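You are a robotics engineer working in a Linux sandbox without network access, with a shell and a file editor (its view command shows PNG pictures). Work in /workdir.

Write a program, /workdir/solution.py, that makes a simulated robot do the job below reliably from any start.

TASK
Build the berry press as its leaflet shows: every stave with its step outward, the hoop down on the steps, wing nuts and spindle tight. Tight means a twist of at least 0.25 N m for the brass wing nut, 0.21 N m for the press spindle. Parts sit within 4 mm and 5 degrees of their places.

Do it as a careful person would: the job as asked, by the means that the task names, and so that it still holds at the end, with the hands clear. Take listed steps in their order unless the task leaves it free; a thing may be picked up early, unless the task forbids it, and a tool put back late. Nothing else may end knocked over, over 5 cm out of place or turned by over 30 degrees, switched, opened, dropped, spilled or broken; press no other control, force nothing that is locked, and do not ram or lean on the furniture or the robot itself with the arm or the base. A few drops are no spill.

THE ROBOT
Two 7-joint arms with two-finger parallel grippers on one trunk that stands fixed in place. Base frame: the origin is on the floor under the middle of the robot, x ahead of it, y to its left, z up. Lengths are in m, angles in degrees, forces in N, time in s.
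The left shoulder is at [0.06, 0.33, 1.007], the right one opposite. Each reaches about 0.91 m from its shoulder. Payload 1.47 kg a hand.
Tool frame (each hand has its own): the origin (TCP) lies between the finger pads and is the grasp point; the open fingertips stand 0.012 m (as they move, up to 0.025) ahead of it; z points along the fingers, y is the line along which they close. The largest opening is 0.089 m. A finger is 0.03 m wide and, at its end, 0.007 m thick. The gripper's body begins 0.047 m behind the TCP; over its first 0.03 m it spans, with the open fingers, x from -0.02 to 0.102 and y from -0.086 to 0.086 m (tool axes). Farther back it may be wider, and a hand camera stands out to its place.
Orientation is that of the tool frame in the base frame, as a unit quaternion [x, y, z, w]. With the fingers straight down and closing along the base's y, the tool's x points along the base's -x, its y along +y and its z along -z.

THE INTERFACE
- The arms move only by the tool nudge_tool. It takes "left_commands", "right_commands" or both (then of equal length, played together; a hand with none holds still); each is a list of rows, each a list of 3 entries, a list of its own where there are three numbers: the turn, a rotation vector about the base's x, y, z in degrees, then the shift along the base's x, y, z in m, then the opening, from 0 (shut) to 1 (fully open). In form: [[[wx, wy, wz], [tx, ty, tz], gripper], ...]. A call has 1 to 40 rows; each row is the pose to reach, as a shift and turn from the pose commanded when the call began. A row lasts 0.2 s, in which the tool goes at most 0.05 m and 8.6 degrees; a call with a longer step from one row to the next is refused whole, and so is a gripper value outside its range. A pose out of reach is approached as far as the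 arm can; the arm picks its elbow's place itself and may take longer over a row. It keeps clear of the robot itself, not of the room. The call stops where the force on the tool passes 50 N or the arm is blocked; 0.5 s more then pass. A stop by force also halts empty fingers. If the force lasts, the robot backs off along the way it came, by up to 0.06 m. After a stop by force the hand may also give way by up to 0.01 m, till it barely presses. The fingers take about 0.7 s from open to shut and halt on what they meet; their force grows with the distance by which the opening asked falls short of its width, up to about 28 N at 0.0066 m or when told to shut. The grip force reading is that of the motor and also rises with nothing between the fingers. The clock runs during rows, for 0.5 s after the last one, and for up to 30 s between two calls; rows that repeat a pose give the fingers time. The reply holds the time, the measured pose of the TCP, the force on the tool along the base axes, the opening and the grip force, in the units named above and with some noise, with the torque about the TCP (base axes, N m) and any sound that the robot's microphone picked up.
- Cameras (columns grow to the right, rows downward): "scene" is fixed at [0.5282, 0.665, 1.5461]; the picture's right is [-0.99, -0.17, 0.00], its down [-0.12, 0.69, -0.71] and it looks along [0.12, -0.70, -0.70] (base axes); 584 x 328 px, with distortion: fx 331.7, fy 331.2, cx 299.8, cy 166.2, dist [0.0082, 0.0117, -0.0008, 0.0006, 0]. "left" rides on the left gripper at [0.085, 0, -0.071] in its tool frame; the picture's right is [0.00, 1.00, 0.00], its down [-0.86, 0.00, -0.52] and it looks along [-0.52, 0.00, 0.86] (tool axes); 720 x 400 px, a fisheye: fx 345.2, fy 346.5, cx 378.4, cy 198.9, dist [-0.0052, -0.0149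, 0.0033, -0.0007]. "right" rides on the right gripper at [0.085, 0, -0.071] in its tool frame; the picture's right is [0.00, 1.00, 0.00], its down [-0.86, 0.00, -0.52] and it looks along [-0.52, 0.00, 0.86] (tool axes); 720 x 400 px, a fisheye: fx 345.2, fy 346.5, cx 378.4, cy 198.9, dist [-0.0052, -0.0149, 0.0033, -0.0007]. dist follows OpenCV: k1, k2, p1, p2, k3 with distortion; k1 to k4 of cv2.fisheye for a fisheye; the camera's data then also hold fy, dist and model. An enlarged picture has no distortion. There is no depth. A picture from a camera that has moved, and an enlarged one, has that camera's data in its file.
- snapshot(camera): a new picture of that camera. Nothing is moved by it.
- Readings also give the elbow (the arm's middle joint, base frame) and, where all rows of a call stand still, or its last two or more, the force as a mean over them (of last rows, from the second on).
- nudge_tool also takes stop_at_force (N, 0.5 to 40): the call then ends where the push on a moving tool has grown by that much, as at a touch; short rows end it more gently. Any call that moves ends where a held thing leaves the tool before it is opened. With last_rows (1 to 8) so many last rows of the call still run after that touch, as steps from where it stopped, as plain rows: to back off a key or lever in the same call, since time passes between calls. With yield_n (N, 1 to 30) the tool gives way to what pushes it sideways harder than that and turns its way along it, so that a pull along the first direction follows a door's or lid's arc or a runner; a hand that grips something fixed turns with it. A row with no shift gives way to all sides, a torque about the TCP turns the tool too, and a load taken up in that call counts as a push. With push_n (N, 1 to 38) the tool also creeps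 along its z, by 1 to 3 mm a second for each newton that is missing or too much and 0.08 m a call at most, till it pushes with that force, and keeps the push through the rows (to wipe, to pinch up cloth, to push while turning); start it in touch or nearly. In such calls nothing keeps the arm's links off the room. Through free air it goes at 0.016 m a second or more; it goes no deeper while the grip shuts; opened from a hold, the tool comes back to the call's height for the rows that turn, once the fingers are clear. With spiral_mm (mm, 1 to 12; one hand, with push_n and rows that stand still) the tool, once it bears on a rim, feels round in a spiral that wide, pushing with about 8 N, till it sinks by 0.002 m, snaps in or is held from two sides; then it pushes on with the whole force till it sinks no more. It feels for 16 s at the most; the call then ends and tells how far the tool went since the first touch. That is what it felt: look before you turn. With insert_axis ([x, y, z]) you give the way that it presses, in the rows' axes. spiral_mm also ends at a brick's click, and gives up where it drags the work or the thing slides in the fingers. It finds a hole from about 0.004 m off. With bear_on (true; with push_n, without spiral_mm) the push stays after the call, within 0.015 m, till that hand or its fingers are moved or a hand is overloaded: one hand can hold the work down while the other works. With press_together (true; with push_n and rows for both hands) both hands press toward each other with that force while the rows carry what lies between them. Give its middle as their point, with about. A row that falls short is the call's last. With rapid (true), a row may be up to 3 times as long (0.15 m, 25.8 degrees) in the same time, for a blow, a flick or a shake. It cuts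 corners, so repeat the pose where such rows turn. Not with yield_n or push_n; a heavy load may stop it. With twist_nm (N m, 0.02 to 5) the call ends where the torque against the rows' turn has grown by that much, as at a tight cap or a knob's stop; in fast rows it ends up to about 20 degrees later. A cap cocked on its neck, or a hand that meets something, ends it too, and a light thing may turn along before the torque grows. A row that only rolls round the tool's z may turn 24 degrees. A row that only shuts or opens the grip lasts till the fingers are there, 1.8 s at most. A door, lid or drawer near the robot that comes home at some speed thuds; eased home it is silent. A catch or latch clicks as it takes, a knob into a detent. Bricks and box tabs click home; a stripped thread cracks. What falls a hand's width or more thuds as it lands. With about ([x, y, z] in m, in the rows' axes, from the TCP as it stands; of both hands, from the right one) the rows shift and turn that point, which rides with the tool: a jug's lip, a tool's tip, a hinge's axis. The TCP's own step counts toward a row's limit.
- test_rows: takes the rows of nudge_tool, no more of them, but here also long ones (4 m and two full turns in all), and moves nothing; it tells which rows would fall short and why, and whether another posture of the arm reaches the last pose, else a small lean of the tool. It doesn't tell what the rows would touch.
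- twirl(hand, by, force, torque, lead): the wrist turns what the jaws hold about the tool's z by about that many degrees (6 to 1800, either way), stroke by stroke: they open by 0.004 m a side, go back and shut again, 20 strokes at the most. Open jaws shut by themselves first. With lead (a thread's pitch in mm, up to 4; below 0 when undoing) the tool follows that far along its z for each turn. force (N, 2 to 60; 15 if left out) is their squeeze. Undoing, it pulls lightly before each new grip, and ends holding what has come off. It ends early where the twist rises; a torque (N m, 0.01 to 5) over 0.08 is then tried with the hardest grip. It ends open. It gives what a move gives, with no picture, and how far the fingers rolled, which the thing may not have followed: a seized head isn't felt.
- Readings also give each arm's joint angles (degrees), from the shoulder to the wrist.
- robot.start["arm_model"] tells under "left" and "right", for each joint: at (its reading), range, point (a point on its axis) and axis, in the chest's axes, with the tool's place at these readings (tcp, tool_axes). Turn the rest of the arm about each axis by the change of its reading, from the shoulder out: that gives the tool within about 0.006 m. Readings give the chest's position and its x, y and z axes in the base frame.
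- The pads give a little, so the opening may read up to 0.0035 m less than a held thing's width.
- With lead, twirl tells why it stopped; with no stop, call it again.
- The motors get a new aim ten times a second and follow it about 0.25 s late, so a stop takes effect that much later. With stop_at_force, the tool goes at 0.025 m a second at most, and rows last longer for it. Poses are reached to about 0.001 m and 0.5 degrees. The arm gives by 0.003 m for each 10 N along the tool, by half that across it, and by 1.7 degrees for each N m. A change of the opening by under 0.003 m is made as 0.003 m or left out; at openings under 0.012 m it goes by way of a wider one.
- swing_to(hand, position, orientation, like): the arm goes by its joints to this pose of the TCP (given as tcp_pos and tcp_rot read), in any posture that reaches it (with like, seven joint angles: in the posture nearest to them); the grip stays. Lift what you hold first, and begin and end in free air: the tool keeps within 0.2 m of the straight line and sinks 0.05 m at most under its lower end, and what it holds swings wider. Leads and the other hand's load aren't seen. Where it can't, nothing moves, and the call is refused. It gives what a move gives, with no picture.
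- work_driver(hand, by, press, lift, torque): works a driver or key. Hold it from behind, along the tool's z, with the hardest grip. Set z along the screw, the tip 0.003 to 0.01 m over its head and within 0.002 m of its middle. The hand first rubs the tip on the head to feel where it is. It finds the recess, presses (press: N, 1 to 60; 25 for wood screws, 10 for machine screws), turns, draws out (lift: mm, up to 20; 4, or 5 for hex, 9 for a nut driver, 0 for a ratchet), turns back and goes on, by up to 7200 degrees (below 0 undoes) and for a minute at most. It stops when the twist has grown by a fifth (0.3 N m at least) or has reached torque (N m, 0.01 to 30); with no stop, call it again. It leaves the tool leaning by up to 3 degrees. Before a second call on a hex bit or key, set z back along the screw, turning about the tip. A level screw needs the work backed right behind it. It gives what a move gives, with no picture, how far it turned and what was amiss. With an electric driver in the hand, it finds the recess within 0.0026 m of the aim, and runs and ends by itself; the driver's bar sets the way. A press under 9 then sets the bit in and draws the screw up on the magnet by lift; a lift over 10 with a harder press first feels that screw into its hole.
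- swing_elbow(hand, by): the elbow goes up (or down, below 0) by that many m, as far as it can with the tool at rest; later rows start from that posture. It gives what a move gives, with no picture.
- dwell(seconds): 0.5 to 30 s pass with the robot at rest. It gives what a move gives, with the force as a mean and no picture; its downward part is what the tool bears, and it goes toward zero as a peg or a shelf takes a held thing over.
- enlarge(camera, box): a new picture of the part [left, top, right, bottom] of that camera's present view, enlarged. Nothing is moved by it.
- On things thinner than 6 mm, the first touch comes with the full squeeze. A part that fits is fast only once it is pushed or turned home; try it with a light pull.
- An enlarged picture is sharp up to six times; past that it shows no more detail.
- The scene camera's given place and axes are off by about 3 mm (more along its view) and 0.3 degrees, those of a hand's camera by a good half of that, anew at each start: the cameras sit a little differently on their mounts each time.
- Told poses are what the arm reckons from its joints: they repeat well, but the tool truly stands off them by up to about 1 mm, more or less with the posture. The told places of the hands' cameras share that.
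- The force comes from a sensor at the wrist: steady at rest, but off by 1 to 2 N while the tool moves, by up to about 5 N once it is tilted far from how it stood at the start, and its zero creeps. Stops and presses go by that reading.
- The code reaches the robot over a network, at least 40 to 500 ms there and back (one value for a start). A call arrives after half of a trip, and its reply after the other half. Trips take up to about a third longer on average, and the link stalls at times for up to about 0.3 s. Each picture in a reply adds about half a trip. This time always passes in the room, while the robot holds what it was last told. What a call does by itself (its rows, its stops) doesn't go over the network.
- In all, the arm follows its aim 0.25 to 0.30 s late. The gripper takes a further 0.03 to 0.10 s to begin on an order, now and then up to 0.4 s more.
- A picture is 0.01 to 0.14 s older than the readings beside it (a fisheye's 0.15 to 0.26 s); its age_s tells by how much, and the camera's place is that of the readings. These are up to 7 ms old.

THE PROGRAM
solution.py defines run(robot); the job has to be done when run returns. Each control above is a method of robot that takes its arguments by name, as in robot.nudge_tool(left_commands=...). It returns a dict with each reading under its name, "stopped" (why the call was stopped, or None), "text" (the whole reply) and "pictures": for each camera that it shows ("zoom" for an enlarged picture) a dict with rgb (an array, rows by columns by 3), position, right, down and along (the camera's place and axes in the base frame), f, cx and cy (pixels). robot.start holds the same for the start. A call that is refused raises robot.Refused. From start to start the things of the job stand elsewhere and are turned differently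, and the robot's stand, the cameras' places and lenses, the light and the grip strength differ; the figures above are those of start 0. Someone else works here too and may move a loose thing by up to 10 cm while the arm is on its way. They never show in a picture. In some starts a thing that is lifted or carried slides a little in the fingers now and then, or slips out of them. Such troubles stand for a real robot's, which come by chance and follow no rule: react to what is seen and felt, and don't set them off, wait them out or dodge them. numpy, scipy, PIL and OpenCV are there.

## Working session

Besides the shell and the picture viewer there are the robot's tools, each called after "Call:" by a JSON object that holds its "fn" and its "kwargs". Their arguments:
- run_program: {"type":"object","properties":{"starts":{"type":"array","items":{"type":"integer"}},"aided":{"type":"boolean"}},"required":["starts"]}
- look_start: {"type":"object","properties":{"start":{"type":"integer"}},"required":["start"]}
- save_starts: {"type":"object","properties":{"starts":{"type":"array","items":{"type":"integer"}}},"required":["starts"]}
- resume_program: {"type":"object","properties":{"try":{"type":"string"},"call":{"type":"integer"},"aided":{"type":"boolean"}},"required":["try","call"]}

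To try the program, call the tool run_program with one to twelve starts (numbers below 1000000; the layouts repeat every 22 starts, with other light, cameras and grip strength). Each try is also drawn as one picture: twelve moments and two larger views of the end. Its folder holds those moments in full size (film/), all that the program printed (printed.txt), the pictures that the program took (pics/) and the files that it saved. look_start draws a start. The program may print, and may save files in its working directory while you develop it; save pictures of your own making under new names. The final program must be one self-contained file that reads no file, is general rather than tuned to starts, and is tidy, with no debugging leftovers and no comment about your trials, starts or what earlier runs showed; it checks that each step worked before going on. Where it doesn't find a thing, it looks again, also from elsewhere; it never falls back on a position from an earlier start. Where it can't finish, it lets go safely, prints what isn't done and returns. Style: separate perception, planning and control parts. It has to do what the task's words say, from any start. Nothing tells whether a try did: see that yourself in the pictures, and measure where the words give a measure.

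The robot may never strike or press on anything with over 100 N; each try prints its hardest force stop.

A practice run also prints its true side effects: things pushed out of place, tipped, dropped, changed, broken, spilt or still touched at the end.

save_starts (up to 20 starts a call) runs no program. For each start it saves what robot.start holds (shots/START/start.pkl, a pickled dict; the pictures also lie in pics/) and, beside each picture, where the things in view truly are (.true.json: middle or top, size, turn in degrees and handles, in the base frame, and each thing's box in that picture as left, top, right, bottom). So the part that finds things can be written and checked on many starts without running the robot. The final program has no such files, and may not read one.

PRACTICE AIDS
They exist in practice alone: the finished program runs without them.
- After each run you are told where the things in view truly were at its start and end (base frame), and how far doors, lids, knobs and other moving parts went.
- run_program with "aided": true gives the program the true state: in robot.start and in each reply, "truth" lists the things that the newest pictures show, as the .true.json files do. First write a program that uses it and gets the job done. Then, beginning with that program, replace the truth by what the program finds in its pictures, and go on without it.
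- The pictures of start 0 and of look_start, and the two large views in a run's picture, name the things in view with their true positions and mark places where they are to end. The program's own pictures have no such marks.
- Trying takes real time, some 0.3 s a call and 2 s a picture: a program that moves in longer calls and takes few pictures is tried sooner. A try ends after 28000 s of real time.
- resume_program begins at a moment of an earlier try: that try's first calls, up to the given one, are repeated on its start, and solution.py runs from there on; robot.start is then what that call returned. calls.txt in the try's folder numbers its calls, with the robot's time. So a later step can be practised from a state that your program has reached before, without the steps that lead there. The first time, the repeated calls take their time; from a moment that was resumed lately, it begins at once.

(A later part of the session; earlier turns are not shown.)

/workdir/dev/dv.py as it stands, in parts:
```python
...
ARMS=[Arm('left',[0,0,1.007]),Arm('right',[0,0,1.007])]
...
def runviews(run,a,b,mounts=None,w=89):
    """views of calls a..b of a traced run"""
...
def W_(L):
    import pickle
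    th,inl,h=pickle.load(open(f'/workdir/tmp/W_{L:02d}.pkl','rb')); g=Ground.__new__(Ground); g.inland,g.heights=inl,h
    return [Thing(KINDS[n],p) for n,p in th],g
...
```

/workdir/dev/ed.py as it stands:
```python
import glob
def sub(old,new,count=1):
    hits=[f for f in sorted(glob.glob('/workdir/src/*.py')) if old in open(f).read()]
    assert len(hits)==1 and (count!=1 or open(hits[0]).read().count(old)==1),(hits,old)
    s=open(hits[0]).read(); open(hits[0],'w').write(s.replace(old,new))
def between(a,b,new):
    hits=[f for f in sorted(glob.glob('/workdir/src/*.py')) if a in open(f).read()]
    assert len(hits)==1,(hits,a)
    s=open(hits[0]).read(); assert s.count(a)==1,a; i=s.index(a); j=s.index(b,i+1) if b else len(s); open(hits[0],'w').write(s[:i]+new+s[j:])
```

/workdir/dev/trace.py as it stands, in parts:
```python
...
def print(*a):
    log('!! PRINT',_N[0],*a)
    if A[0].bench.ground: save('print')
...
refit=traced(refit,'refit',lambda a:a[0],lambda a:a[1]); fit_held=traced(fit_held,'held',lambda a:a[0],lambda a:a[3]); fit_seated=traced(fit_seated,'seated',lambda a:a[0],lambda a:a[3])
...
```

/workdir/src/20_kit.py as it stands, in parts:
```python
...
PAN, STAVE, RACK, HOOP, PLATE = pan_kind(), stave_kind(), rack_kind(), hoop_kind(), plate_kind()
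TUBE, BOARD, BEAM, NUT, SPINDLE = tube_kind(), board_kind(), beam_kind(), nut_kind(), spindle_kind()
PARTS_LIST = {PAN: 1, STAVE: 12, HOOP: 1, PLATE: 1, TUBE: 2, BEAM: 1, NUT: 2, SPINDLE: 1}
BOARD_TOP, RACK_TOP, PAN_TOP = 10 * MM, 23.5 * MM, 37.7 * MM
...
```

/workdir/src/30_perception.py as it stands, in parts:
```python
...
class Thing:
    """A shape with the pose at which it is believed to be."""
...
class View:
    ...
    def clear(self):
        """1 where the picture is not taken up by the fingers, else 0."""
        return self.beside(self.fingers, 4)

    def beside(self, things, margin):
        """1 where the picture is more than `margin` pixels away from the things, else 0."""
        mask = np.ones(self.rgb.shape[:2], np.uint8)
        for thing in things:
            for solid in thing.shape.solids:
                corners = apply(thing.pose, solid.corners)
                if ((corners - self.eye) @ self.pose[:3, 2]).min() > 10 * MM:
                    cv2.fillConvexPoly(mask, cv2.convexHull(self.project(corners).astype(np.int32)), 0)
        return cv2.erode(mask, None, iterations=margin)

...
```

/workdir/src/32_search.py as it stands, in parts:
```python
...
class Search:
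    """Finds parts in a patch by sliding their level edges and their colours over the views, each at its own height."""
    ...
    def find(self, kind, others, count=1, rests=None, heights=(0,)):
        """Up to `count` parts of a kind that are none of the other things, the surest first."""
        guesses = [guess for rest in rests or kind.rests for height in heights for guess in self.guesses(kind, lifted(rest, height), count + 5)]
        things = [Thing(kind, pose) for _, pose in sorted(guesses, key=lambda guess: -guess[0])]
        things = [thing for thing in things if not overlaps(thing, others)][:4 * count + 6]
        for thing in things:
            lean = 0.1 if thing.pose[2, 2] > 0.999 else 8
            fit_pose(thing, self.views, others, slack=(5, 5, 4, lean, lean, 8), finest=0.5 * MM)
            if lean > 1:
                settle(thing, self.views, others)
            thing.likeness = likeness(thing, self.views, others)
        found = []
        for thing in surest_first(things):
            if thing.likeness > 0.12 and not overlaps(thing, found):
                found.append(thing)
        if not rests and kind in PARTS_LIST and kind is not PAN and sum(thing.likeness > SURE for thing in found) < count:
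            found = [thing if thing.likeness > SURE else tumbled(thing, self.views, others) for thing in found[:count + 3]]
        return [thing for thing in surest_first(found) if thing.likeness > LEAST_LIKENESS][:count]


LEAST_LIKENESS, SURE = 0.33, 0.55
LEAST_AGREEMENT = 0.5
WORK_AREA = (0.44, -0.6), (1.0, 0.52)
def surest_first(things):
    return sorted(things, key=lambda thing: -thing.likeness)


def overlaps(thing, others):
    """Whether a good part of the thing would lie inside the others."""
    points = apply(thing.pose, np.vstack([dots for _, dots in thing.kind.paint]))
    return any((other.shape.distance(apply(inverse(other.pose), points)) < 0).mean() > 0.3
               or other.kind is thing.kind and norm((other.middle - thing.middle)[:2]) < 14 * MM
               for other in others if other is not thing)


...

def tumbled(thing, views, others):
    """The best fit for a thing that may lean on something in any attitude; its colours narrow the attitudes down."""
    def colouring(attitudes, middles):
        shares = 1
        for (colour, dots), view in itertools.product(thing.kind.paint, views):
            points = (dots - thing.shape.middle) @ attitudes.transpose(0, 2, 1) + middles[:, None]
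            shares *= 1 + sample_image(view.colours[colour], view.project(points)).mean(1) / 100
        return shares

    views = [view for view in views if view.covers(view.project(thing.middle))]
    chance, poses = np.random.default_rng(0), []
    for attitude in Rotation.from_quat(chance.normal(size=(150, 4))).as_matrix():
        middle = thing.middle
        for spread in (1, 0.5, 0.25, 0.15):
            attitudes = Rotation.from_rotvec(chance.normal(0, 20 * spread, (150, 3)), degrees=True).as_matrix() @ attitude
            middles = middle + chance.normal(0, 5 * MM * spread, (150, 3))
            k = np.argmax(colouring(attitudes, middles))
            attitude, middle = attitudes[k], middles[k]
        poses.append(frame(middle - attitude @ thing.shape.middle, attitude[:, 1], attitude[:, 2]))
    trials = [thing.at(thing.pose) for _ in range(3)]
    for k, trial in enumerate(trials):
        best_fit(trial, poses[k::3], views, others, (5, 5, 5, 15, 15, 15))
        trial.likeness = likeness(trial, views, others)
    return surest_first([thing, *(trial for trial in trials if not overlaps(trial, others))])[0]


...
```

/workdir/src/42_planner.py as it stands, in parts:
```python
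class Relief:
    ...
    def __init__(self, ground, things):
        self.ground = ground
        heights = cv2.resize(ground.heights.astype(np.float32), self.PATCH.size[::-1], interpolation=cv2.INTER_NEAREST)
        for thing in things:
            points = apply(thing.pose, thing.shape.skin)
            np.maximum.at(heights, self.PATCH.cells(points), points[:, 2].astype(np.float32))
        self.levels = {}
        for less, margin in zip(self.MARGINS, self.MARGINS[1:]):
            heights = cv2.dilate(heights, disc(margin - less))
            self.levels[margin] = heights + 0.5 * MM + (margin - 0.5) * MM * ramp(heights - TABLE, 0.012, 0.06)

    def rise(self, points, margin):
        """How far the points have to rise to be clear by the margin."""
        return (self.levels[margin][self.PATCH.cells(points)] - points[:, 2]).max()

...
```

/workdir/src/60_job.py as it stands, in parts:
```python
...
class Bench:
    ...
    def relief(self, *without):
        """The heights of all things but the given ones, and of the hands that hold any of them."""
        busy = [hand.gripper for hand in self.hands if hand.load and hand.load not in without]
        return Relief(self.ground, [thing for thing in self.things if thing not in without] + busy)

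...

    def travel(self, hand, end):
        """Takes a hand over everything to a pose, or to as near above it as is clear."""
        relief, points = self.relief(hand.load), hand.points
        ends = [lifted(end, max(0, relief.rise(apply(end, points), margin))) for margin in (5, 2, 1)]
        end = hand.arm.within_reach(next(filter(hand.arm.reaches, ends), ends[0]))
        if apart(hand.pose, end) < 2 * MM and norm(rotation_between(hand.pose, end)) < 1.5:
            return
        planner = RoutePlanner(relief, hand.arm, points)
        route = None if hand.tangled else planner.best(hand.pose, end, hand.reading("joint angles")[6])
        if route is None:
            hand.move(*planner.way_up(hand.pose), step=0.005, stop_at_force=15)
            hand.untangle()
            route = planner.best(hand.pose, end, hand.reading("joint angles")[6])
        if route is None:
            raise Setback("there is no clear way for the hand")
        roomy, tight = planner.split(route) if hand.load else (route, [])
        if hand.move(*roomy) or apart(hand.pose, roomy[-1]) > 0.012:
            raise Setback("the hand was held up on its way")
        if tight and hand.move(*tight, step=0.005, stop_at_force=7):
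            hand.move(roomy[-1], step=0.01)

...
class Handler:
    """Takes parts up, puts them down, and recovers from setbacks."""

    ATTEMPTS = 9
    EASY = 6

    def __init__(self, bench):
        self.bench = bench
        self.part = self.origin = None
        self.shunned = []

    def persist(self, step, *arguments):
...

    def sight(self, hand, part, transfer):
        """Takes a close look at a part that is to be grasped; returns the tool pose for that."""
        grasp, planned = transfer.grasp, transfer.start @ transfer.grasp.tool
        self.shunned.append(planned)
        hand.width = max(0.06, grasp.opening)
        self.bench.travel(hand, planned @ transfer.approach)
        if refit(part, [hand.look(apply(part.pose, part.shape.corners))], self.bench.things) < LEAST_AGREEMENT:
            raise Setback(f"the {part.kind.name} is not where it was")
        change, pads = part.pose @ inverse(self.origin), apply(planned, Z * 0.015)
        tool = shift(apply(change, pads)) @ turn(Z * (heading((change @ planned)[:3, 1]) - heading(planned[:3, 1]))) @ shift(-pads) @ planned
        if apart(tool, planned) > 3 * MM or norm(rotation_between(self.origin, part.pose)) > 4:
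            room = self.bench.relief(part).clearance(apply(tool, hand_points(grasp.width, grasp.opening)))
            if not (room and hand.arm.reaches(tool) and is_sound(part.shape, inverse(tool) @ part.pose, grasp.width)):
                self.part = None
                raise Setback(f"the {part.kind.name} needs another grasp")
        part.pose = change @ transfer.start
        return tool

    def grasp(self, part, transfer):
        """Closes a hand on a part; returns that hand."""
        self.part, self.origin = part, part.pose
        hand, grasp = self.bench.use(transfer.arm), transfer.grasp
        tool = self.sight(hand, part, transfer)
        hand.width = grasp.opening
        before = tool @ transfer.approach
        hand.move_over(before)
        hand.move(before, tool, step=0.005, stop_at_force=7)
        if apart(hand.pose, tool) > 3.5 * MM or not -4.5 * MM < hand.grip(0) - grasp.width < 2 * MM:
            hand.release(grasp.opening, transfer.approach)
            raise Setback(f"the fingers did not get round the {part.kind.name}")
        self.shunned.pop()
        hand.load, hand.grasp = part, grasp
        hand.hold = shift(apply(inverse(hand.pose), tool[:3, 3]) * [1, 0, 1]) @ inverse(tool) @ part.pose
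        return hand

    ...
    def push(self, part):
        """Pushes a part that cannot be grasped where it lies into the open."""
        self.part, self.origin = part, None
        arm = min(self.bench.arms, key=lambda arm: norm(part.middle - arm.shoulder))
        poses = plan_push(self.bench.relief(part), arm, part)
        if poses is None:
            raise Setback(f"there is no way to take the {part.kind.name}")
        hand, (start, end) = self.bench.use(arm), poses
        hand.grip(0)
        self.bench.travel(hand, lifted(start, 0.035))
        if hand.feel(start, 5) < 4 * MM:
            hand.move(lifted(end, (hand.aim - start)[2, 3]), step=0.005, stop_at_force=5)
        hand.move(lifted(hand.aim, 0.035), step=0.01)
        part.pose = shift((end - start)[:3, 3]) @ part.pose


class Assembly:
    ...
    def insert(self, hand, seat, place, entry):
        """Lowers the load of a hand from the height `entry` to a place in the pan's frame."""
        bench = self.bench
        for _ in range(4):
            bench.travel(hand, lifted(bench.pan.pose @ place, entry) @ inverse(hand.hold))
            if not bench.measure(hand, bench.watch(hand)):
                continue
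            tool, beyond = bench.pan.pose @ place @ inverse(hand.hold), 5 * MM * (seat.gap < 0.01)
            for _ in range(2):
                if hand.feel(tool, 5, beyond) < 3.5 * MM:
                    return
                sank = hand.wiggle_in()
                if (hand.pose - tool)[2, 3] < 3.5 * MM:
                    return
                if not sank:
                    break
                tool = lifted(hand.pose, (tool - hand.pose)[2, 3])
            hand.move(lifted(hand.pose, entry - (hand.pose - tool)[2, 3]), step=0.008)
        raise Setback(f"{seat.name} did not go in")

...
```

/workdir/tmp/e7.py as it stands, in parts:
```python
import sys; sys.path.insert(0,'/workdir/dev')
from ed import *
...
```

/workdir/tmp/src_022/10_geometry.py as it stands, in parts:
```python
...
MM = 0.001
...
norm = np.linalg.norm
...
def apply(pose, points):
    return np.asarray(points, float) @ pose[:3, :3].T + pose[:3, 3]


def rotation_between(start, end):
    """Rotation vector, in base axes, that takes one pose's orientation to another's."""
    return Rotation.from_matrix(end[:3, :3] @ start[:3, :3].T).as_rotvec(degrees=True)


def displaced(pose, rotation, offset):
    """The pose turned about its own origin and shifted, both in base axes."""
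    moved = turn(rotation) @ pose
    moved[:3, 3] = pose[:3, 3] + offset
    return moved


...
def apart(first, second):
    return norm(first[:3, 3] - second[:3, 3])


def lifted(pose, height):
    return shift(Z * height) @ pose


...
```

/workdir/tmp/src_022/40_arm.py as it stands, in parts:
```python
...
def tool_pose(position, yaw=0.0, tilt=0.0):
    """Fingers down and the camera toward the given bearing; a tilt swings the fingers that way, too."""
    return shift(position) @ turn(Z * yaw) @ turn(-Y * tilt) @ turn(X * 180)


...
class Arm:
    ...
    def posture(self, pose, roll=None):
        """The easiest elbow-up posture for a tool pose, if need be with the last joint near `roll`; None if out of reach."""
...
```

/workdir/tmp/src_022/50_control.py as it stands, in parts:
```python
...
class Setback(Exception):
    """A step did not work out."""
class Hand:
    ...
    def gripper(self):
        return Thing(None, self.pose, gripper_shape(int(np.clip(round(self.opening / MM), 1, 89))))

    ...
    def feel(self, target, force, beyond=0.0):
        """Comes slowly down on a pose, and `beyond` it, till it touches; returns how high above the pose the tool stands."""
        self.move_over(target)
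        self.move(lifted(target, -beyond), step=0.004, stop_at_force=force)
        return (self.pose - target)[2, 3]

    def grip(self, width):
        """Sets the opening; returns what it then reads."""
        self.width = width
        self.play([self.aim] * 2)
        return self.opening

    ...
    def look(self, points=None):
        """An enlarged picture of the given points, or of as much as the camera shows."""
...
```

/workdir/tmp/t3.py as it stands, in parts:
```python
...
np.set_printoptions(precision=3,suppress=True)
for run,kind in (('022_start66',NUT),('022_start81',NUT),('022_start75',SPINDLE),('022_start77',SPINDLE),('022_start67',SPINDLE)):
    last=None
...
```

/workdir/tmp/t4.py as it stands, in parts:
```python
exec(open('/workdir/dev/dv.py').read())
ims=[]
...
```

```bash
cd /workdir && cat > tmp/e8.py <<'EOF'
import sys; sys.path.insert(0,'/workdir/dev')
from ed import *
between('''        things = [Thing(kind, pose) for _, pose in sorted(guesses''','''        for thing in things:
            lean =''','''        things = []
        for _, pose in sorted(guesses, key=lambda guess: -guess[0]):
            thing = Thing(kind, pose)
            rivals = sum(norm((thing.middle - other.middle)[:2]) < 20 * MM for other in things)
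            if len(things) < 4 * count + 12 and rivals < 4 and not overlaps(thing, others):
                things.append(thing)
''')
sub('''            found = [thing if thing.likeness > SURE else tumbled(thing, self.views, others) for thing in found[:count + 3]]
        return [thing for thing in surest_first(found) if thing.likeness > LEAST_LIKENESS][:count]
''','''                found = distinct(thing if thing.likeness > SURE else tumbled(thing, self.views, others, seed) for thing in found[:count + 4])
        return [thing for thing in found if thing.likeness > LEAST_LIKENESS][:count]
''')
between('''        found = []
        for thing in surest_first(things):''','''                found = distinct(''','''        found = distinct(things)
        for seed in range(2 * (not rests and kind in PARTS_LIST and kind is not PAN)):
            if sum(thing.likeness > SURE for thing in found) < count:
''')
sub('''def overlaps(thing, others):''','''def distinct(things):
    """The things, the surest first, without those that overlap a surer one."""
    kept = []
    for thing in surest_first(things):
        if not overlaps(thing, kept):
            kept.append(thing)
    return kept


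def overlaps(thing, others):''')
sub('def tumbled(thing, views, others):','def tumbled(thing, views, others, seed):')
sub('chance, poses = np.random.default_rng(0), []','chance, poses = np.random.default_rng(seed), []')
sub('''    def travel(self, hand, end):
        """Takes a hand over everything to a pose, or to as near above it as is clear."""
''','''    def travel(self, hand, end):
        """Takes a hand over everything to a pose, or to as near above it as is clear; an arm that has flipped over is set right first."""
''')
sub('''        if apart(hand.pose, end) < 2 * MM and norm(rotation_between(hand.pose, end)) < 1.5:
''','''        if apart(hand.pose, end) < 2 * MM and norm(rotation_between(hand.pose, end)) < 1.5 and not hand.tangled:
''')
between('''    def sight(self, hand''','''        change, pads =''','''    def close_in(self, hand, part, pose, opening=0.0):
        """Takes an open hand to a pose near a part, and makes sure of how that lies."""
        hand.width = max(0.06, opening)
        self.bench.travel(hand, pose)
        if hand.tangled:
            self.bench.travel(hand, pose)
        if refit(part, [hand.look(apply(part.pose, part.shape.corners))], self.bench.things) < LEAST_AGREEMENT + 0.12 * (part.kind is NUT):
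            raise Setback(f"the {part.kind.name} is not where it was")

    def sight(self, hand, part, transfer):
        """Takes a close look at a part that is to be grasped; returns the tool pose for that."""
        grasp, planned = transfer.grasp, transfer.start @ transfer.grasp.tool
        self.shunned.append(planned)
        self.close_in(hand, part, planned @ transfer.approach, grasp.opening)
''')
sub('''        self.part, self.origin = part, None
        arm = min(''','''        self.part, self.origin = part, part.pose
        arm = min(''')
sub('''        hand.grip(0)
        self.bench.travel(hand, lifted(start, 0.035))
''','''        self.close_in(hand, part, lifted(start, 0.045))
        self.origin = None
        hand.grip(0)
''')
sub('''            for _ in range(2):
                if hand.feel(tool, 5, beyond)''','''            if bench.relief(hand.load).rise(apply(tool, hand.gripper.shape.skin), 0) > 3 * MM:
                break
            for _ in range(2):
                if hand.feel(tool, 5, beyond)''')
sub('''        self.levels = {}
''','''        self.levels = {0: heights}
''')
sub('ATTEMPTS = 9','ATTEMPTS = 14')
EOF
python tmp/e8.py; cat > tmp/t5.py <<'EOF'
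exec(open('/workdir/dev/dv.py').read())
for x in (.5,.54,.58):
    print(x,ARMS[0].posture(displaced(tool_pose([x, 0.42, 1.06], 0, 25), -X * 30, 0)).joints.round())
_t=tumbled
def tumbled(t,v,o,s):
    t0=time.time(); r=_t(t,v,o,s); print('  ',(t.middle*1000).round(),'%.2f'%t.likeness,'->',(r.middle*1000).round(),'%.2f'%r.likeness,end=';'); return r
for run in ('021_start59','022_start81'):
    th,g=W_(15); th.remove([t for t in th if t.kind is NUT][1]); vs=runviews(run,0,20); c=np.array([.82,-.4,0])
    Search(vs,*WORK_AREA).find(NUT,th,heights=[0,BOARD_TOP]); print()
EOF
OMP_NUM_THREADS=1 python tmp/t5.py
```

```text
0.5 [  1. -18. -25. 127.  33.  60. -32.]
0.54 [ 27. -14. -47. 121.  30.  56. -28.]
0.58 [ 54.  -9. -73. 114.  32.  56. -28.]
   [ 826. -401.  749.] 0.48 -> [ 823. -403.  755.] 0.73;   [ 698. -528.  750.] 0.36 -> [ 696. -530.  747.] 0.40;   [ 741. -524.  750.] 0.34 -> [ 737. -520.  757.] 0.39;
   [ 826. -401.  749.] 0.46 -> [ 823. -405.  755.] 0.69;   [ 697. -532.  750.] 0.37 -> [ 697. -532.  750.] 0.37;   [ 741. -523.  750.] 0.33 -> [ 741. -525.  750.] 0.35;
```

```bash
cd /workdir && wc -l src/* && cat build.sh && ls dev tmp | head -100 && ls runs | tail -20
```

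```text
   256 src/10_geometry.py
   183 src/20_kit.py
   279 src/30_perception.py
   302 src/32_search.py
   111 src/40_arm.py
   354 src/42_planner.py
   196 src/50_control.py
   499 src/60_job.py
  2180 total
#!/bin/bash
# usage: build.sh [extra files appended]
cd /workdir; cat src/[1-9]*.py "$@" > solution.py; python -c "import ast;ast.parse(open('/workdir/solution.py').read())"; wc -l solution.py
dev:
allfind.py
base0.py
det.py
dry.py
dv.py
ed.py
kit_parametric.py
lg.sh
meas.py
plan.py
state.py
stats.py
sum.py
t1.py
t2.py
t3.py
t4.py
t_survey.py
trace.py

tmp:
W_00.pkl
W_01.pkl
W_02.pkl
W_03.pkl
W_04.pkl
W_05.pkl
W_06.pkl
W_07.pkl
W_08.pkl
W_09.pkl
W_10.pkl
W_11.pkl
W_12.pkl
W_13.pkl
W_14.pkl
W_15.pkl
W_16.pkl
W_17.pkl
W_18.pkl
W_19.pkl
W_20.pkl
W_21.pkl
a.py
af0.txt
af1.txt
b.py
cal.py
col.py
col0.pkl
col1.pkl
col2.py
d_009_start22.png
d_009_start23.png
d_009_start24.png
d_009_start25.png
d_009_start26.png
d_009_start27.png
d_009_start28.png
d_009_start30.png
d_009_start32.png
d_010_start29.png
d_010_start33.png
d_011_start31.png
d_011_start34.png
d_011_start38.png
det.py
det0.pkl
det1.pkl
e1.py
e2.py
e3.py
e4.py
e5.py
e6.py
e7.py
e8.py
f6.py
hues.pkl
k_019_start35.pkl
k_019_start36.pkl
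k_019_start39.pkl
k_019_start40.pkl
k_020_start44.pkl
k_020_start45.pkl
k_020_start46.pkl
k_020_start47.pkl
k_020_start48.pkl
k_020_start49.pkl
k_020_start50.pkl
k_020_start51.pkl
k_020_start52.pkl
k_020_start53.pkl
k_020_start54.pkl
k_020_start55.pkl
m.png
m2.png
m3.png
mountsFalse.pkl
020_start54
020_start55
021_start45
021_start49
021_start55
021_start56
021_start59
021_start60
021_start63
021_start64
021_start65
022_start66
022_start67
022_start68
022_start69
022_start75
022_start77
022_start79
022_start81
022_start82
```

```bash
cd /workdir && cat src/50_control.py src/60_job.py
```

```text
# ======================================================================================================================
# Control
# ======================================================================================================================

FULL_OPENING = 88.8 * MM
CAMERA = frame([0.085, 0, -0.071], [-0.856, 0, -0.517], [-0.517, 0, 0.856])


class Setback(Exception):
    """A step did not work out."""


class Hand:
    """One arm with its gripper and camera. `load` is the thing it holds, `hold` that thing's pose in the tool frame."""

    WIND_LIMIT = 175

    def __init__(self, robot, side, readings):
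        self.robot, self.side, self.readings = robot, side, readings
        self.arm = Arm(side, readings["chest position"])
        self.lens = robot.start["pictures"].get(side) or dict(rgb=np.zeros((400, 720)), f=345.2, cx=378.4, cy=198.9)  # RESUME
        self.mount = np.eye(4)
        self.width = FULL_OPENING
        self.load = self.hold = self.grasp = None
        self.aim = self.pose

    def reading(self, name):
        return np.array(self.readings[f"{self.side}_{name}"])

    @property
    def pose(self):
        return shift(self.reading("tcp_pos")) @ turn(Rotation.from_quat(self.reading("tcp_rot")).as_rotvec(degrees=True))

    @property
    def opening(self):
        return float(self.reading("opening"))

    @property
    def wind(self):
        """How far the last joint stands turned in the sense of tightening."""
        return -self.arm.sign * self.reading("joint angles")[6]

    @property
    def tangled(self):
        """Whether the shoulder, the elbow or the wrist has flipped over."""
        first, _, third, elbow, twist, _, _ = self.reading("joint angles")
        return max(abs(first), abs(third), abs(twist)) > 130 or elbow < Arm.STRAIGHT + 3

    @property
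    def gripper(self):
        return Thing(None, self.pose, gripper_shape(int(np.clip(round(self.opening / MM), 1, 89))))

    @property
    def points(self):
        """Points on the gripper and its load, in the tool frame."""
        own = hand_points(round(self.opening, 3), round(max(self.width, self.opening), 3))
        return np.vstack([own, load_points(self.load.shape, self.hold)]) if self.load else own

    def call(self, control, **arguments):
        try:
            reply = getattr(self.robot, control)(**arguments)
        except self.robot.Refused as refusal:
            raise Setback(f"the robot refused a move: {refusal}") from refusal
        self.readings.update(reply)
        if self.load:
            self.load.pose = self.pose @ self.hold
        return reply

    def play(self, poses, **options):
        """Goes through the poses, a row for each; returns why the call was stopped, if it was."""
        grip = float(np.clip(self.width / FULL_OPENING, 0, 1))
        rows = [[rotation_between(self.aim, pose).tolist(), (pose - self.aim)[:3, 3].tolist(), grip] for pose in poses]
        stopped = self.call("nudge_tool", **{f"{self.side}_commands": rows}, **options)["stopped"]
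        miss = (self.pose - poses[-1])[:3, 3]
        if stopped or options.keys() & {"yield_n", "push_n"} or norm(miss) > 2 * MM or norm(rotation_between(self.pose, poses[-1])) > 1.5:
            self.aim = self.pose
        else:
            self.aim = shift(miss * 0.4 * (not options and apart(self.aim, poses[-1]) > 0.02)) @ poses[-1]
        if self.load and (self.opening < 1.5 * MM or "left the tool" in (stopped or "")):
            name, self.load = self.load.kind.name, None
            raise Setback(f"the {name} slipped out of the fingers")
        return stopped

    def move(self, *targets, step=0.045, **options):
        """Goes straight from target to target and comes to rest; returns why it stopped short, if it did."""
        if not self.arm.reaches(targets[-1]):
            raise Setback("the arm does not reach that far")
        poses = [pose for pair in zip([self.aim, *targets], targets) for pose in interpolate(*pair, step)]
        count = next((k for k, pose in enumerate(poses[:38]) if norm(rotation_between(self.aim, pose)) > 170), 38)
        if count >= len(poses):
            return self.play(poses + poses[-1:], **options)
        stopped = self.play(poses[:count] + poses[count - 1:count], **options)
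        if stopped or apart(self.pose, poses[count - 1]) > 0.02:
            return stopped or "it fell short"
        return self.move(*poses[count:], step=step, **options)

    def move_over(self, target):
        """Goes straight over a pose at its present height; where it does not reach that high, it feels its way lower."""
        level = lifted(target, max(0, (self.aim - target)[2, 3]))
        if self.arm.reaches(level):
            self.move(level)
        else:
            self.move(next(filter(self.arm.reaches, interpolate(level, target, 0.01)), target), step=0.004, stop_at_force=5)

    def feel(self, target, force, beyond=0.0):
        """Comes slowly down on a pose, and `beyond` it, till it touches; returns how high above the pose the tool stands."""
        self.move_over(target)
        self.move(lifted(target, -beyond), step=0.004, stop_at_force=force)
        return (self.pose - target)[2, 3]

    def grip(self, width):
        """Sets the opening; returns what it then reads."""
        self.width = width
        self.play([self.aim] * 2)
        return self.opening

    def release(self, opening, retreat):
        self.load = None
        self.grip(opening)
        self.move(self.aim @ retreat, step=0.015)

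    def wiggle_in(self):
        """Feels round for the hole under the load; returns whether it sank."""
        return self.play([self.aim] * 3, push_n=8, spiral_mm=4, insert_axis=[0, 0, -1]) is not None

    def drag(self, poses):
        """Takes a heavy load along the table in stages, after each of which the hand stops lifting or pressing it."""
        borne, sag = self.reading("ft_force")[2], 0.0
        for stage in filter(len, np.split(np.array(poses), [1, 2, 3, 5, 9, 15, 23])):
            sag += 0.6 * MM * (self.reading("ft_force")[2] - borne)
            if self.move(*(lifted(pose, sag) for pose in stage), step=0.005):
                break
            sag = 0.0
        self.play([self.aim] * 6, yield_n=2)

    def roll(self, angle, step=23, rise=0.0, **options):
        parts = np.linspace(0, angle, int(abs(angle) / step) + 2)[0 if rise else 1:]
        return self.play([lifted(self.aim, rise) @ turn(Z * part) for part in parts], **options)

    def screw(self, thread, lowest):
        """Runs down the screw that stands between the open fingers, a turn at a time; returns whether it came tight.

        The fingers follow it down to the height `lowest`, and end open.
        """
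        opening, place = self.width, self.aim[:3, 3].copy()
        for _ in range(round((place[2] - lowest) / thread.pitch) + 6):
            self.roll(-180 * max(0, (self.wind + self.WIND_LIMIT + 22) // 180), rise=4 * MM)
            self.aim = self.pose
            self.move(frame(place, self.pose[:3, 1], -Z))
            if self.grip(0) < 15 * MM:
                self.grip(opening)
                break
            start = self.wind
            stopped = self.roll(1.03 * (self.WIND_LIMIT - start), 23 if place[2] - lowest > 2 * thread.pitch else 12, push_n=4, twist_nm=0.15)
            place[2] = max(lowest, place[2] - thread.pitch * (self.wind - start) / 360)
            tight = stopped and self.wrench(1.6 * thread.twist)
            self.grip(opening)
            if tight:
                return True
        return False

    def wrench(self, twist):
        """Turns on by small steps; returns whether the twist was reached."""
        for _ in range(20):
            if self.wind >= self.WIND_LIMIT:
                break
            self.roll(3)
            if self.reading("moment")[2] >= twist:
                return True
        return False

    def swing(self, joints):
        pose = self.arm.pose(joints)
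        self.call("swing_to", hand=self.side, position=pose[:3, 3].tolist(), like=[float(angle) for angle in joints],
                  orientation=Rotation.from_matrix(pose[:3, :3]).as_quat().tolist())
        self.aim = self.pose

    def untangle(self):
        """Takes the arm by its joints, with the fingers swung up and ahead on the way, to its usual posture."""
        for joints in np.linspace(self.reading("joint angles"), [0, 0, 0, 100, 0, 10, 0], 6)[1:]:
            self.swing(joints)
        self.swing([0, 5, 0, 85, 0, 75, 0])

    def look(self, points=None):
        """An enlarged picture of the given points, or of as much as the camera shows."""
        height, width = self.lens["rgb"].shape[:2]
        middle, half = np.array([self.lens["cx"], self.lens["cy"]]), height // 2
        if points is not None:
            local = apply(inverse(self.pose @ CAMERA), points)
            pixels = middle + unit(local[:, :2]) * self.lens["f"] * np.arccos(unit(local)[:, 2:])
            middle, half = (pixels.min(0) + pixels.max(0)) / 2, int(np.clip(np.ptp(pixels, axis=0).max() / 2 + 30, 100, half))
        column, row = np.clip(middle, half, [width - half, height - half]).astype(int).tolist()
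        reply = self.call("enlarge", camera=self.side, box=[column - half, row - half, column + half, row + half])
        return View(reply["pictures"]["zoom"], self.mount, [self.gripper])


# ======================================================================================================================
# The job
# ======================================================================================================================

class Impasse(Exception):
    """The job cannot be finished."""


class Bench:
    """The two hands, and what is known of the things on the table. `built` has each fitted part's pose in the pan's frame."""

    SURVEY = {"left": [(0.69, 0.36), (0.54, 0.27), (0.69, 0.15), (0.54, 0.05)],
              "right": [(0.54, -0.44), (0.69, -0.36), (0.54, -0.22), (0.69, -0.12)]}
    SECOND_SURVEY = {"left": [(0.6, 0.48), (0.75, 0.27), (0.46, 0.16), (0.62, 0.02)],
                     "right": [(0.62, -0.55), (0.75, -0.42), (0.46, -0.32), (0.75, -0.24), (0.6, -0.08)]}

    def __init__(self, robot):
        readings = dict(robot.start)
        self.hands = [Hand(robot, side, readings) for side in ("left", "right")]
        self.arms = [hand.arm for hand in self.hands]
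        self.things, self.built, self.ground = [], {}, None

    def loose(self, kind=None):
        return [thing for thing in self.things if thing not in self.built and kind in (None, thing.kind)]

    @property
    def pan(self):
        return self.loose(PAN)[0]

    def relief(self, *without):
        """The heights of all things but the given ones, and of the hands that hold any of them."""
        busy = [hand.gripper for hand in self.hands if hand.load and hand.load not in without]
        return Relief(self.ground, [thing for thing in self.things if thing not in without] + busy)

    @staticmethod
    def rest_pose(hand):
        """Tool pose out of the other hand's way, with the camera turned toward the middle of the table."""
        return displaced(tool_pose([0.5, 0.42 * hand.arm.sign, 1.06], 0, 25), -X * 30 * hand.arm.sign, 0)

    @staticmethod
    def overhead(hand, x, y):
        """Tool pose that has the camera high over a spot, or as near to that as the arm gets."""
        pose = tool_pose(Z * 0, 0, 31 + 60 * max(0, 0.69 - x))
        return hand.arm.within_reach(shift([x, y, 1.16] - apply(pose, CAMERA[:3, 3])) @ pose)

    def travel(self, hand, end):
        """Takes a hand over everything to a pose, or to as near above it as is clear; an arm that has flipped over is set right first."""
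        relief, points = self.relief(hand.load), hand.points
        ends = [lifted(end, max(0, relief.rise(apply(end, points), margin))) for margin in (5, 2, 1)]
        end = hand.arm.within_reach(next(filter(hand.arm.reaches, ends), ends[0]))
        if apart(hand.pose, end) < 2 * MM and norm(rotation_between(hand.pose, end)) < 1.5 and not hand.tangled:
            return
        planner = RoutePlanner(relief, hand.arm, points)
        route = None if hand.tangled else planner.best(hand.pose, end, hand.reading("joint angles")[6])
        if route is None:
            hand.move(*planner.way_up(hand.pose), step=0.005, stop_at_force=15)
            hand.untangle()
            route = planner.best(hand.pose, end, hand.reading("joint angles")[6])
        if route is None:
            raise Setback("there is no clear way for the hand")
        roomy, tight = planner.split(route) if hand.load else (route, [])
        if hand.move(*roomy) or apart(hand.pose, roomy[-1]) > 0.012:
            raise Setback("the hand was held up on its way")
        if tight and hand.move(*tight, step=0.005, stop_at_force=7):
            hand.move(roomy[-1], step=0.01)

    def use(self, arm):
        """Gets the other hand out of the way; returns the hand of the arm."""
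        for hand in self.hands:
            if hand.arm is not arm and not hand.load:
                self.travel(hand, self.rest_pose(hand))
        return self.hands[self.arms.index(arm)]

    def views_over(self, hand, spots):
        views = []
        hand.width = FULL_OPENING
        for spot in spots:
            if self.ground:
                self.travel(hand, self.overhead(hand, *spot))
            else:
                hand.move(self.overhead(hand, *spot))
            views.append(hand.look())
        return views

    def survey(self, spots):
        return [view for hand in self.hands if not hand.load for view in self.views_over(self.use(hand.arm), spots[hand.side])]

    def take_stock(self):
        """Calibrates the cameras and finds all parts of the kit."""
        waiting = list(self.hands)
        for hand in self.hands * 2:
            with contextlib.suppress(Setback):
                if hand in waiting:
                    hand.swing(hand.arm.posture(self.overhead(hand, *self.SURVEY[hand.side][0])).joints)
                    waiting.remove(hand)
        views = []
        for hand in self.hands:
            own = self.views_over(hand, self.SURVEY[hand.side])
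            hand.move(self.rest_pose(hand))
            hand.mount = camera_mount(own)
            for view in own:
                view.pose = view.told @ hand.mount
            views += own
        self.things = find_kit(views)
        if missing_from(self.things):
            for hand in self.hands:
                views += self.views_over(hand, self.SECOND_SURVEY[hand.side])
                hand.move(self.rest_pose(hand))
            self.things = find_kit(views)
        if missing_from(self.things):
            raise Impasse("not found: " + ", ".join(kind.name for kind in missing_from(self.things)))
        self.ground = Ground(views, self.things)

    def locate(self, part, place):
        """Finds a part again, first around a place and then all over the table."""
        hand = min((hand for hand in self.hands if not hand.load), key=lambda hand: norm(place - hand.arm.shoulder))
< truncated lines 313-404 >
...  best = part, transfer
        return best

    def close_in(self, hand, part, pose, opening=0.0):
        """Takes an open hand to a pose near a part, and makes sure of how that lies."""
        hand.width = max(0.06, opening)
        self.bench.travel(hand, pose)
        if hand.tangled:
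            self.bench.travel(hand, pose)
        if refit(part, [hand.look(apply(part.pose, part.shape.corners))], self.bench.things) < LEAST_AGREEMENT + 0.12 * (part.kind is NUT):
            raise Setback(f"the {part.kind.name} is not where it was")

    def sight(self, hand, part, transfer):
        """Takes a close look at a part that is to be grasped; returns the tool pose for that."""
        grasp, planned = transfer.grasp, transfer.start @ transfer.grasp.tool
        self.shunned.append(planned)
        self.close_in(hand, part, planned @ transfer.approach, grasp.opening)
        change, pads = part.pose @ inverse(self.origin), apply(planned, Z * 0.015)
        tool = shift(apply(change, pads)) @ turn(Z * (heading((change @ planned)[:3, 1]) - heading(planned[:3, 1]))) @ shift(-pads) @ planned
        if apart(tool, planned) > 3 * MM or norm(rotation_between(self.origin, part.pose)) > 4:
            room = self.bench.relief(part).clearance(apply(tool, hand_points(grasp.width, grasp.opening)))
            if not (room and hand.arm.reaches(tool) and is_sound(part.shape, inverse(tool) @ part.pose, grasp.width)):
                self.part = None
                raise Setback(f"the {part.kind.name} needs another grasp")
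        part.pose = change @ transfer.start
        return tool

    def grasp(self, part, transfer):
        """Closes a hand on a part; returns that hand."""
        self.part, self.origin = part, part.pose
        hand, grasp = self.bench.use(transfer.arm), transfer.grasp
        tool = self.sight(hand, part, transfer)
        hand.width = grasp.opening
        before = tool @ transfer.approach
        hand.move_over(before)
        hand.move(before, tool, step=0.005, stop_at_force=7)
        if apart(hand.pose, tool) > 3.5 * MM or not -4.5 * MM < hand.grip(0) - grasp.width < 2 * MM:
            hand.release(grasp.opening, transfer.approach)
            raise Setback(f"the fingers did not get round the {part.kind.name}")
        self.shunned.pop()
        hand.load, hand.grasp = part, grasp
        hand.hold = shift(apply(inverse(hand.pose), tool[:3, 3]) * [1, 0, 1]) @ inverse(tool) @ part.pose
        return hand

    def take(self, part, transfer):
        """Lifts a part; one that sticks or slides toward the fingertips is set back."""
        hand = self.grasp(part, transfer)
        start, opening = hand.aim, hand.opening
        if hand.move(lifted(start, 0.04), step=0.01) or hand.opening < opening - 3 * MM:
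            hand.feel(start, 4)
            hand.release(transfer.grasp.opening, transfer.approach)
            raise Setback(f"the {part.kind.name} did not come along")
        return hand

    def let_go(self, hand, retreat):
        self.origin = None
        hand.release(hand.grasp.opening, retreat)

    def put_down(self, hand, end, retreat):
        self.bench.travel(hand, lifted(end, HOVER) @ inverse(hand.hold))
        if not self.bench.measure(hand, [hand.look()]):
            self.bench.travel(hand, lifted(end, HOVER) @ inverse(hand.hold))
        tool = end @ inverse(hand.hold)
        hand.feel(tool, 4, beyond=0.012)
        self.let_go(hand, retreat)

    def put_aside(self, hand):
        """Leaves the load of a hand on a free spot of the table."""
        self.part, kind = hand.load, hand.load.kind
        relief = self.bench.relief(hand.load)
        planner, grasp = GraspPlanner(relief, [hand.arm], kind, HOVER), hand.grasp._replace(tool=inverse(hand.hold))
        for drop, rest in itertools.product((0, 0.008, 0.025), [*steady_rests(kind), kind.resting(self.part.pose)]):
            ends = [lifted(pose, drop) @ twin for pose in sum(resting_places(self.part, rest, relief, hand.arm, 8), []) for twin in kind.twins]
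            end = planner.best_end(hand.arm, grasp, ends)
            if end is not None:
                return self.put_down(hand, end, shift(-Z * GraspPlanner.VIEWING))
        raise Impasse(f"there is no room to put the {kind.name} down")

    def ferry(self, part, ends, entry):
        """Moves a part that cannot go straight to its place to where it is easier to take."""
        transfer = plan_ferry(self.bench.relief(part), self.bench.arms, part, ends, entry, self.shunned)
        if transfer:
            self.put_down(self.take(part, transfer), transfer.end, transfer.retreat)
        else:
            self.push(part)
        self.bench.locate(part, part.middle)

    def push(self, part):
        """Pushes a part that cannot be grasped where it lies into the open."""
        self.part, self.origin = part, part.pose
        arm = min(self.bench.arms, key=lambda arm: norm(part.middle - arm.shoulder))
        poses = plan_push(self.bench.relief(part), arm, part)
        if poses is None:
            raise Setback(f"there is no way to take the {part.kind.name}")
        hand, (start, end) = self.bench.use(arm), poses
        self.close_in(hand, part, lifted(start, 0.045))
        self.origin = None
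        hand.grip(0)
        if hand.feel(start, 5) < 4 * MM:
            hand.move(lifted(end, (hand.aim - start)[2, 3]), step=0.005, stop_at_force=5)
        hand.move(lifted(hand.aim, 0.035), step=0.01)
        part.pose = shift((end - start)[:3, 3]) @ part.pose


class Assembly:
    """Goes through the steps of the leaflet."""

    def __init__(self, robot):
        self.bench = Bench(robot)
        self.handler = Handler(self.bench)
        self.seats = leaflet_seats()
        self.pulls = 0

    def build(self):
        self.bench.take_stock()
        for step in (self.lift_beam, self.draw_pan_near, self.lay_beam_aside):
            self.handler.persist(step)
        self.seats[:12] = [seat for half in (self.seats[:6], self.seats[6:12]) for seat in sorted(half, key=self.nearness)]
        while self.seats:
            self.handler.persist(self.install, self.seats[0])
            if self.seats[0].kind in THREADS:
                self.handler.persist(self.tighten, self.seats[0], self.handler.part)
            self.seats.pop(0)

    def withdraw(self):
        """Puts down what is still held and takes both hands clear."""
        for hand in self.bench.hands if self.bench.ground else ():
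            with contextlib.suppress(Setback, Impasse):
                if hand.load:
                    self.handler.put_aside(hand)
            with contextlib.suppress(Setback):
                self.bench.travel(hand, self.bench.rest_pose(hand))

    def lift_beam(self):
        """Holds the beam out of the pan's way."""
        beam = self.bench.loose(BEAM)[0]
        for arm in self.bench.arms:
            transfer = self.handler.plan(beam, [beam.pose], 0.06, [arm])
            if transfer:
                hand = self.handler.take(beam, transfer)
                self.bench.travel(hand, tool_pose([0.68, 0.31 * arm.sign, 0.92], 0 if abs(heading(hand.pose[:3, 0])) < 150 else 180))
                break
        return True

    def draw_pan_near(self):
        """Gives the pan a pull toward where the hands reach all of it; returns True once none is needed."""
        bench, pan = self.bench, self.bench.pan
        hand = next(hand for hand in bench.hands[::-1] if not hand.load)
        relief = bench.relief(pan, *(other.load for other in bench.hands))
        pull = DragPlanner(relief, bench.arms, pan, bench.loose(STAVE)).best(hand.arm)
        if pull is None or self.pulls == 3:
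            return True
        transfer, way = pull
        self.handler.grasp(pan, transfer)
        self.pulls += 1
        with contextlib.suppress(Setback):
            hand.drag([pose @ inverse(hand.hold) for pose in way[1:]])
        self.handler.let_go(hand, transfer.retreat)
        bench.locate(pan, pan.middle)
        return False

    def lay_beam_aside(self):
        for hand in self.bench.hands:
            if hand.load:
                self.handler.put_aside(self.bench.use(hand.arm))
        return True

    def nearness(self, seat):
        """Within a step of the leaflet the far seats come first, while there is room to lean the hand."""
        return -min(norm((self.bench.pan.pose @ seat.pose)[:2, 3] - arm.shoulder[:2]) for arm in self.bench.arms)

    def candidates(self, seat):
        """The loose parts for a seat, the fittest first: each hand serves the seats on its own side."""
        pan, (left, right) = self.bench.pan, self.bench.arms

        def leftness(point):
            return norm(point - right.shoulder) - norm(point - left.shoulder)

        def unfitness(part):
            distance = norm((part.middle - pan.pose[:3, 3])[:2])
            return distance > 0.1, (part.middle[1] > pan.pose[1, 3]) != (match.middle[1] > pan.pose[1, 3]), part.pose[2, 2] < 0.9, distance

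        parts = sorted(self.bench.loose(seat.kind), key=lambda part: leftness(part.middle))
        places = [leftness((pan.pose @ other.pose)[:3, 3]) for other in self.seats if other.kind is seat.kind]
        match = parts[sum(place < places[0] for place in places)]
        return sorted(parts, key=unfitness)

    def install(self, seat):
        """Brings a part to its seat, or a stage nearer; returns whether it now sits there."""
        bench, handler = self.bench, self.handler
        place, parts = bench.pan.pose @ seat.pose, self.candidates(seat)
        if any(self.accept(seat, part) for part in parts):
            return True
        if seat.kind is HOOP and apart(parts[0].pose, place) < 0.02:
            return self.inspect(self.press_down(parts[0]), seat, parts[0])
        twins = [turn(Z * angle) for angle in range(0, 360, 20)] if seat.kind in THREADS else seat.kind.twins
        ends, entry = [lifted(place, seat.gap) @ twin for twin in twins], seat.entry - seat.gap + HOVER
        strayed = norm((parts[0].middle - bench.pan.pose[:3, 3])[:2]) < 0.1
        part, transfer = handler.choose(parts[:1 if strayed else 4], ends, entry)
        if transfer is None:
            handler.ferry(part, ends, entry)
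            return False
        hand = handler.take(part, transfer)
        handler.shunned.append(transfer.end @ transfer.grasp.tool)
        end = frame(transfer.end[:3, 3], (handler.shunned[-1] @ hand.hold)[:3, 1], Z) if seat.kind in THREADS else transfer.end
        self.insert(hand, seat, inverse(bench.pan.pose) @ end, entry)
        handler.let_go(hand, transfer.retreat)
        return self.inspect(hand, seat, part)

    def insert(self, hand, seat, place, entry):
        """Lowers the load of a hand from the height `entry` to a place in the pan's frame."""
        bench = self.bench
        for _ in range(4):
            bench.travel(hand, lifted(bench.pan.pose @ place, entry) @ inverse(hand.hold))
            if not bench.measure(hand, bench.watch(hand)):
                continue
            tool, beyond = bench.pan.pose @ place @ inverse(hand.hold), 5 * MM * (seat.gap < 0.01)
            if bench.relief(hand.load).rise(apply(tool, hand.gripper.shape.skin), 0) > 3 * MM:
                break
            for _ in range(2):
                if hand.feel(tool, 5, beyond) < 3.5 * MM:
                    return
                sank = hand.wiggle_in()
                if (hand.pose - tool)[2, 3] < 3.5 * MM:
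                    return
                if not sank:
                    break
                tool = lifted(hand.pose, (tool - hand.pose)[2, 3])
            hand.move(lifted(hand.pose, entry - (hand.pose - tool)[2, 3]), step=0.008)
        raise Setback(f"{seat.name} did not go in")

    def inspect(self, hand, seat, part):
        """Looks how a part that was let go over its seat has settled; returns True if it sits there."""
        bench, views = self.bench, self.bench.watch(hand)
        if fit_seated(part, bench.pan.pose @ seat.pose, seat.gap + 0.008, views, bench.things) < LEAST_AGREEMENT or not self.accept(seat, part):
            raise Setback(f"{seat.name} is not seen in its place")
        return True

    def accept(self, seat, part):
        """Counts a part as built in if it sits in its seat, or on its thread. The beam then serves as a landmark with the pan."""
        bench = self.bench
        if not sits(part, bench.pan.pose @ seat.pose, seat.gap + 3 * MM if seat.kind in THREADS else 0):
            return False
        self.handler.part, bench.built[part] = part, inverse(bench.pan.pose) @ part.pose
        if seat.kind is BEAM:
            bench.things.remove(part)
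            bench.pan.shape = bench.pan.shape.joined(part.shape, seat.pose[:3, 3])
        return True

    def press_down(self, hoop):
        """Presses with shut fingers on the high side of a hoop that has stuck on the staves; returns the hand."""
        self.handler.part = hoop
        rim = max(apply(hoop.pose, circle(0.0775, 0.016)), key=lambda point: point[2])
        poses = [frame(rim + Z * fingertip(0), sign * (rim - hoop.middle), -Z) for sign in (1, -1)]
        arm, tool = easiest(self.bench.arms, poses)
        hand = self.bench.use(arm)
        hand.grip(0)
        self.bench.travel(hand, lifted(tool, HOVER))
        hand.feel(tool, 15, beyond=0.03)
        hand.move(lifted(hand.aim, 0.06), step=0.02)
        hand.grip(0.06)
        return hand

    def tighten(self, seat, part):
        """Screws a part down from above; returns whether it ended tight on its seat."""
        bench, thread = self.bench, THREADS[seat.kind]
        width, span = seat.kind.grips[0].width, np.ptp(part.shape.corners[:, 0])
        stance = tool_pose(Z * (3.5 * MM + fingertip(width)))
        arm, tool = easiest(bench.arms, [levelled(part.pose) @ twin @ stance for twin in seat.kind.twins])
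        hand = bench.use(arm)
        hand.width = span + 10 * MM
        bench.travel(hand, arm.leaned_into_reach(lifted(tool, 0.05), 0.05))
        self.inspect(hand, seat, part)
        place = bench.pan.pose @ seat.pose
        tool = min((levelled(part.pose) @ twin @ stance for twin in seat.kind.twins), key=lambda pose: norm(pose - hand.pose))
        hand.move(lifted(tool, 0.024))
        if hand.feel(tool, 7) > 3.5 * MM:
            raise Setback(f"the fingers did not get round {seat.name}")
        tight = hand.screw(thread, (place @ stance)[2, 3])
        hand.move(lifted(hand.aim, 0.024), arm.leaned_into_reach(lifted(hand.aim, 0.05), 0.05), step=0.02)
        return self.inspect(hand, seat, part) and tight and sits(part, bench.pan.pose @ seat.pose)


def run(robot):
    assembly = Assembly(robot)
    try:
        assembly.build()
        print("The berry press is built.")
    except (Setback, Impasse) as reason:
        print(f"Stopped, because {reason}. Not done: {', '.join(seat.name for seat in assembly.seats)}.")
    finally:
        assembly.withdraw()
```

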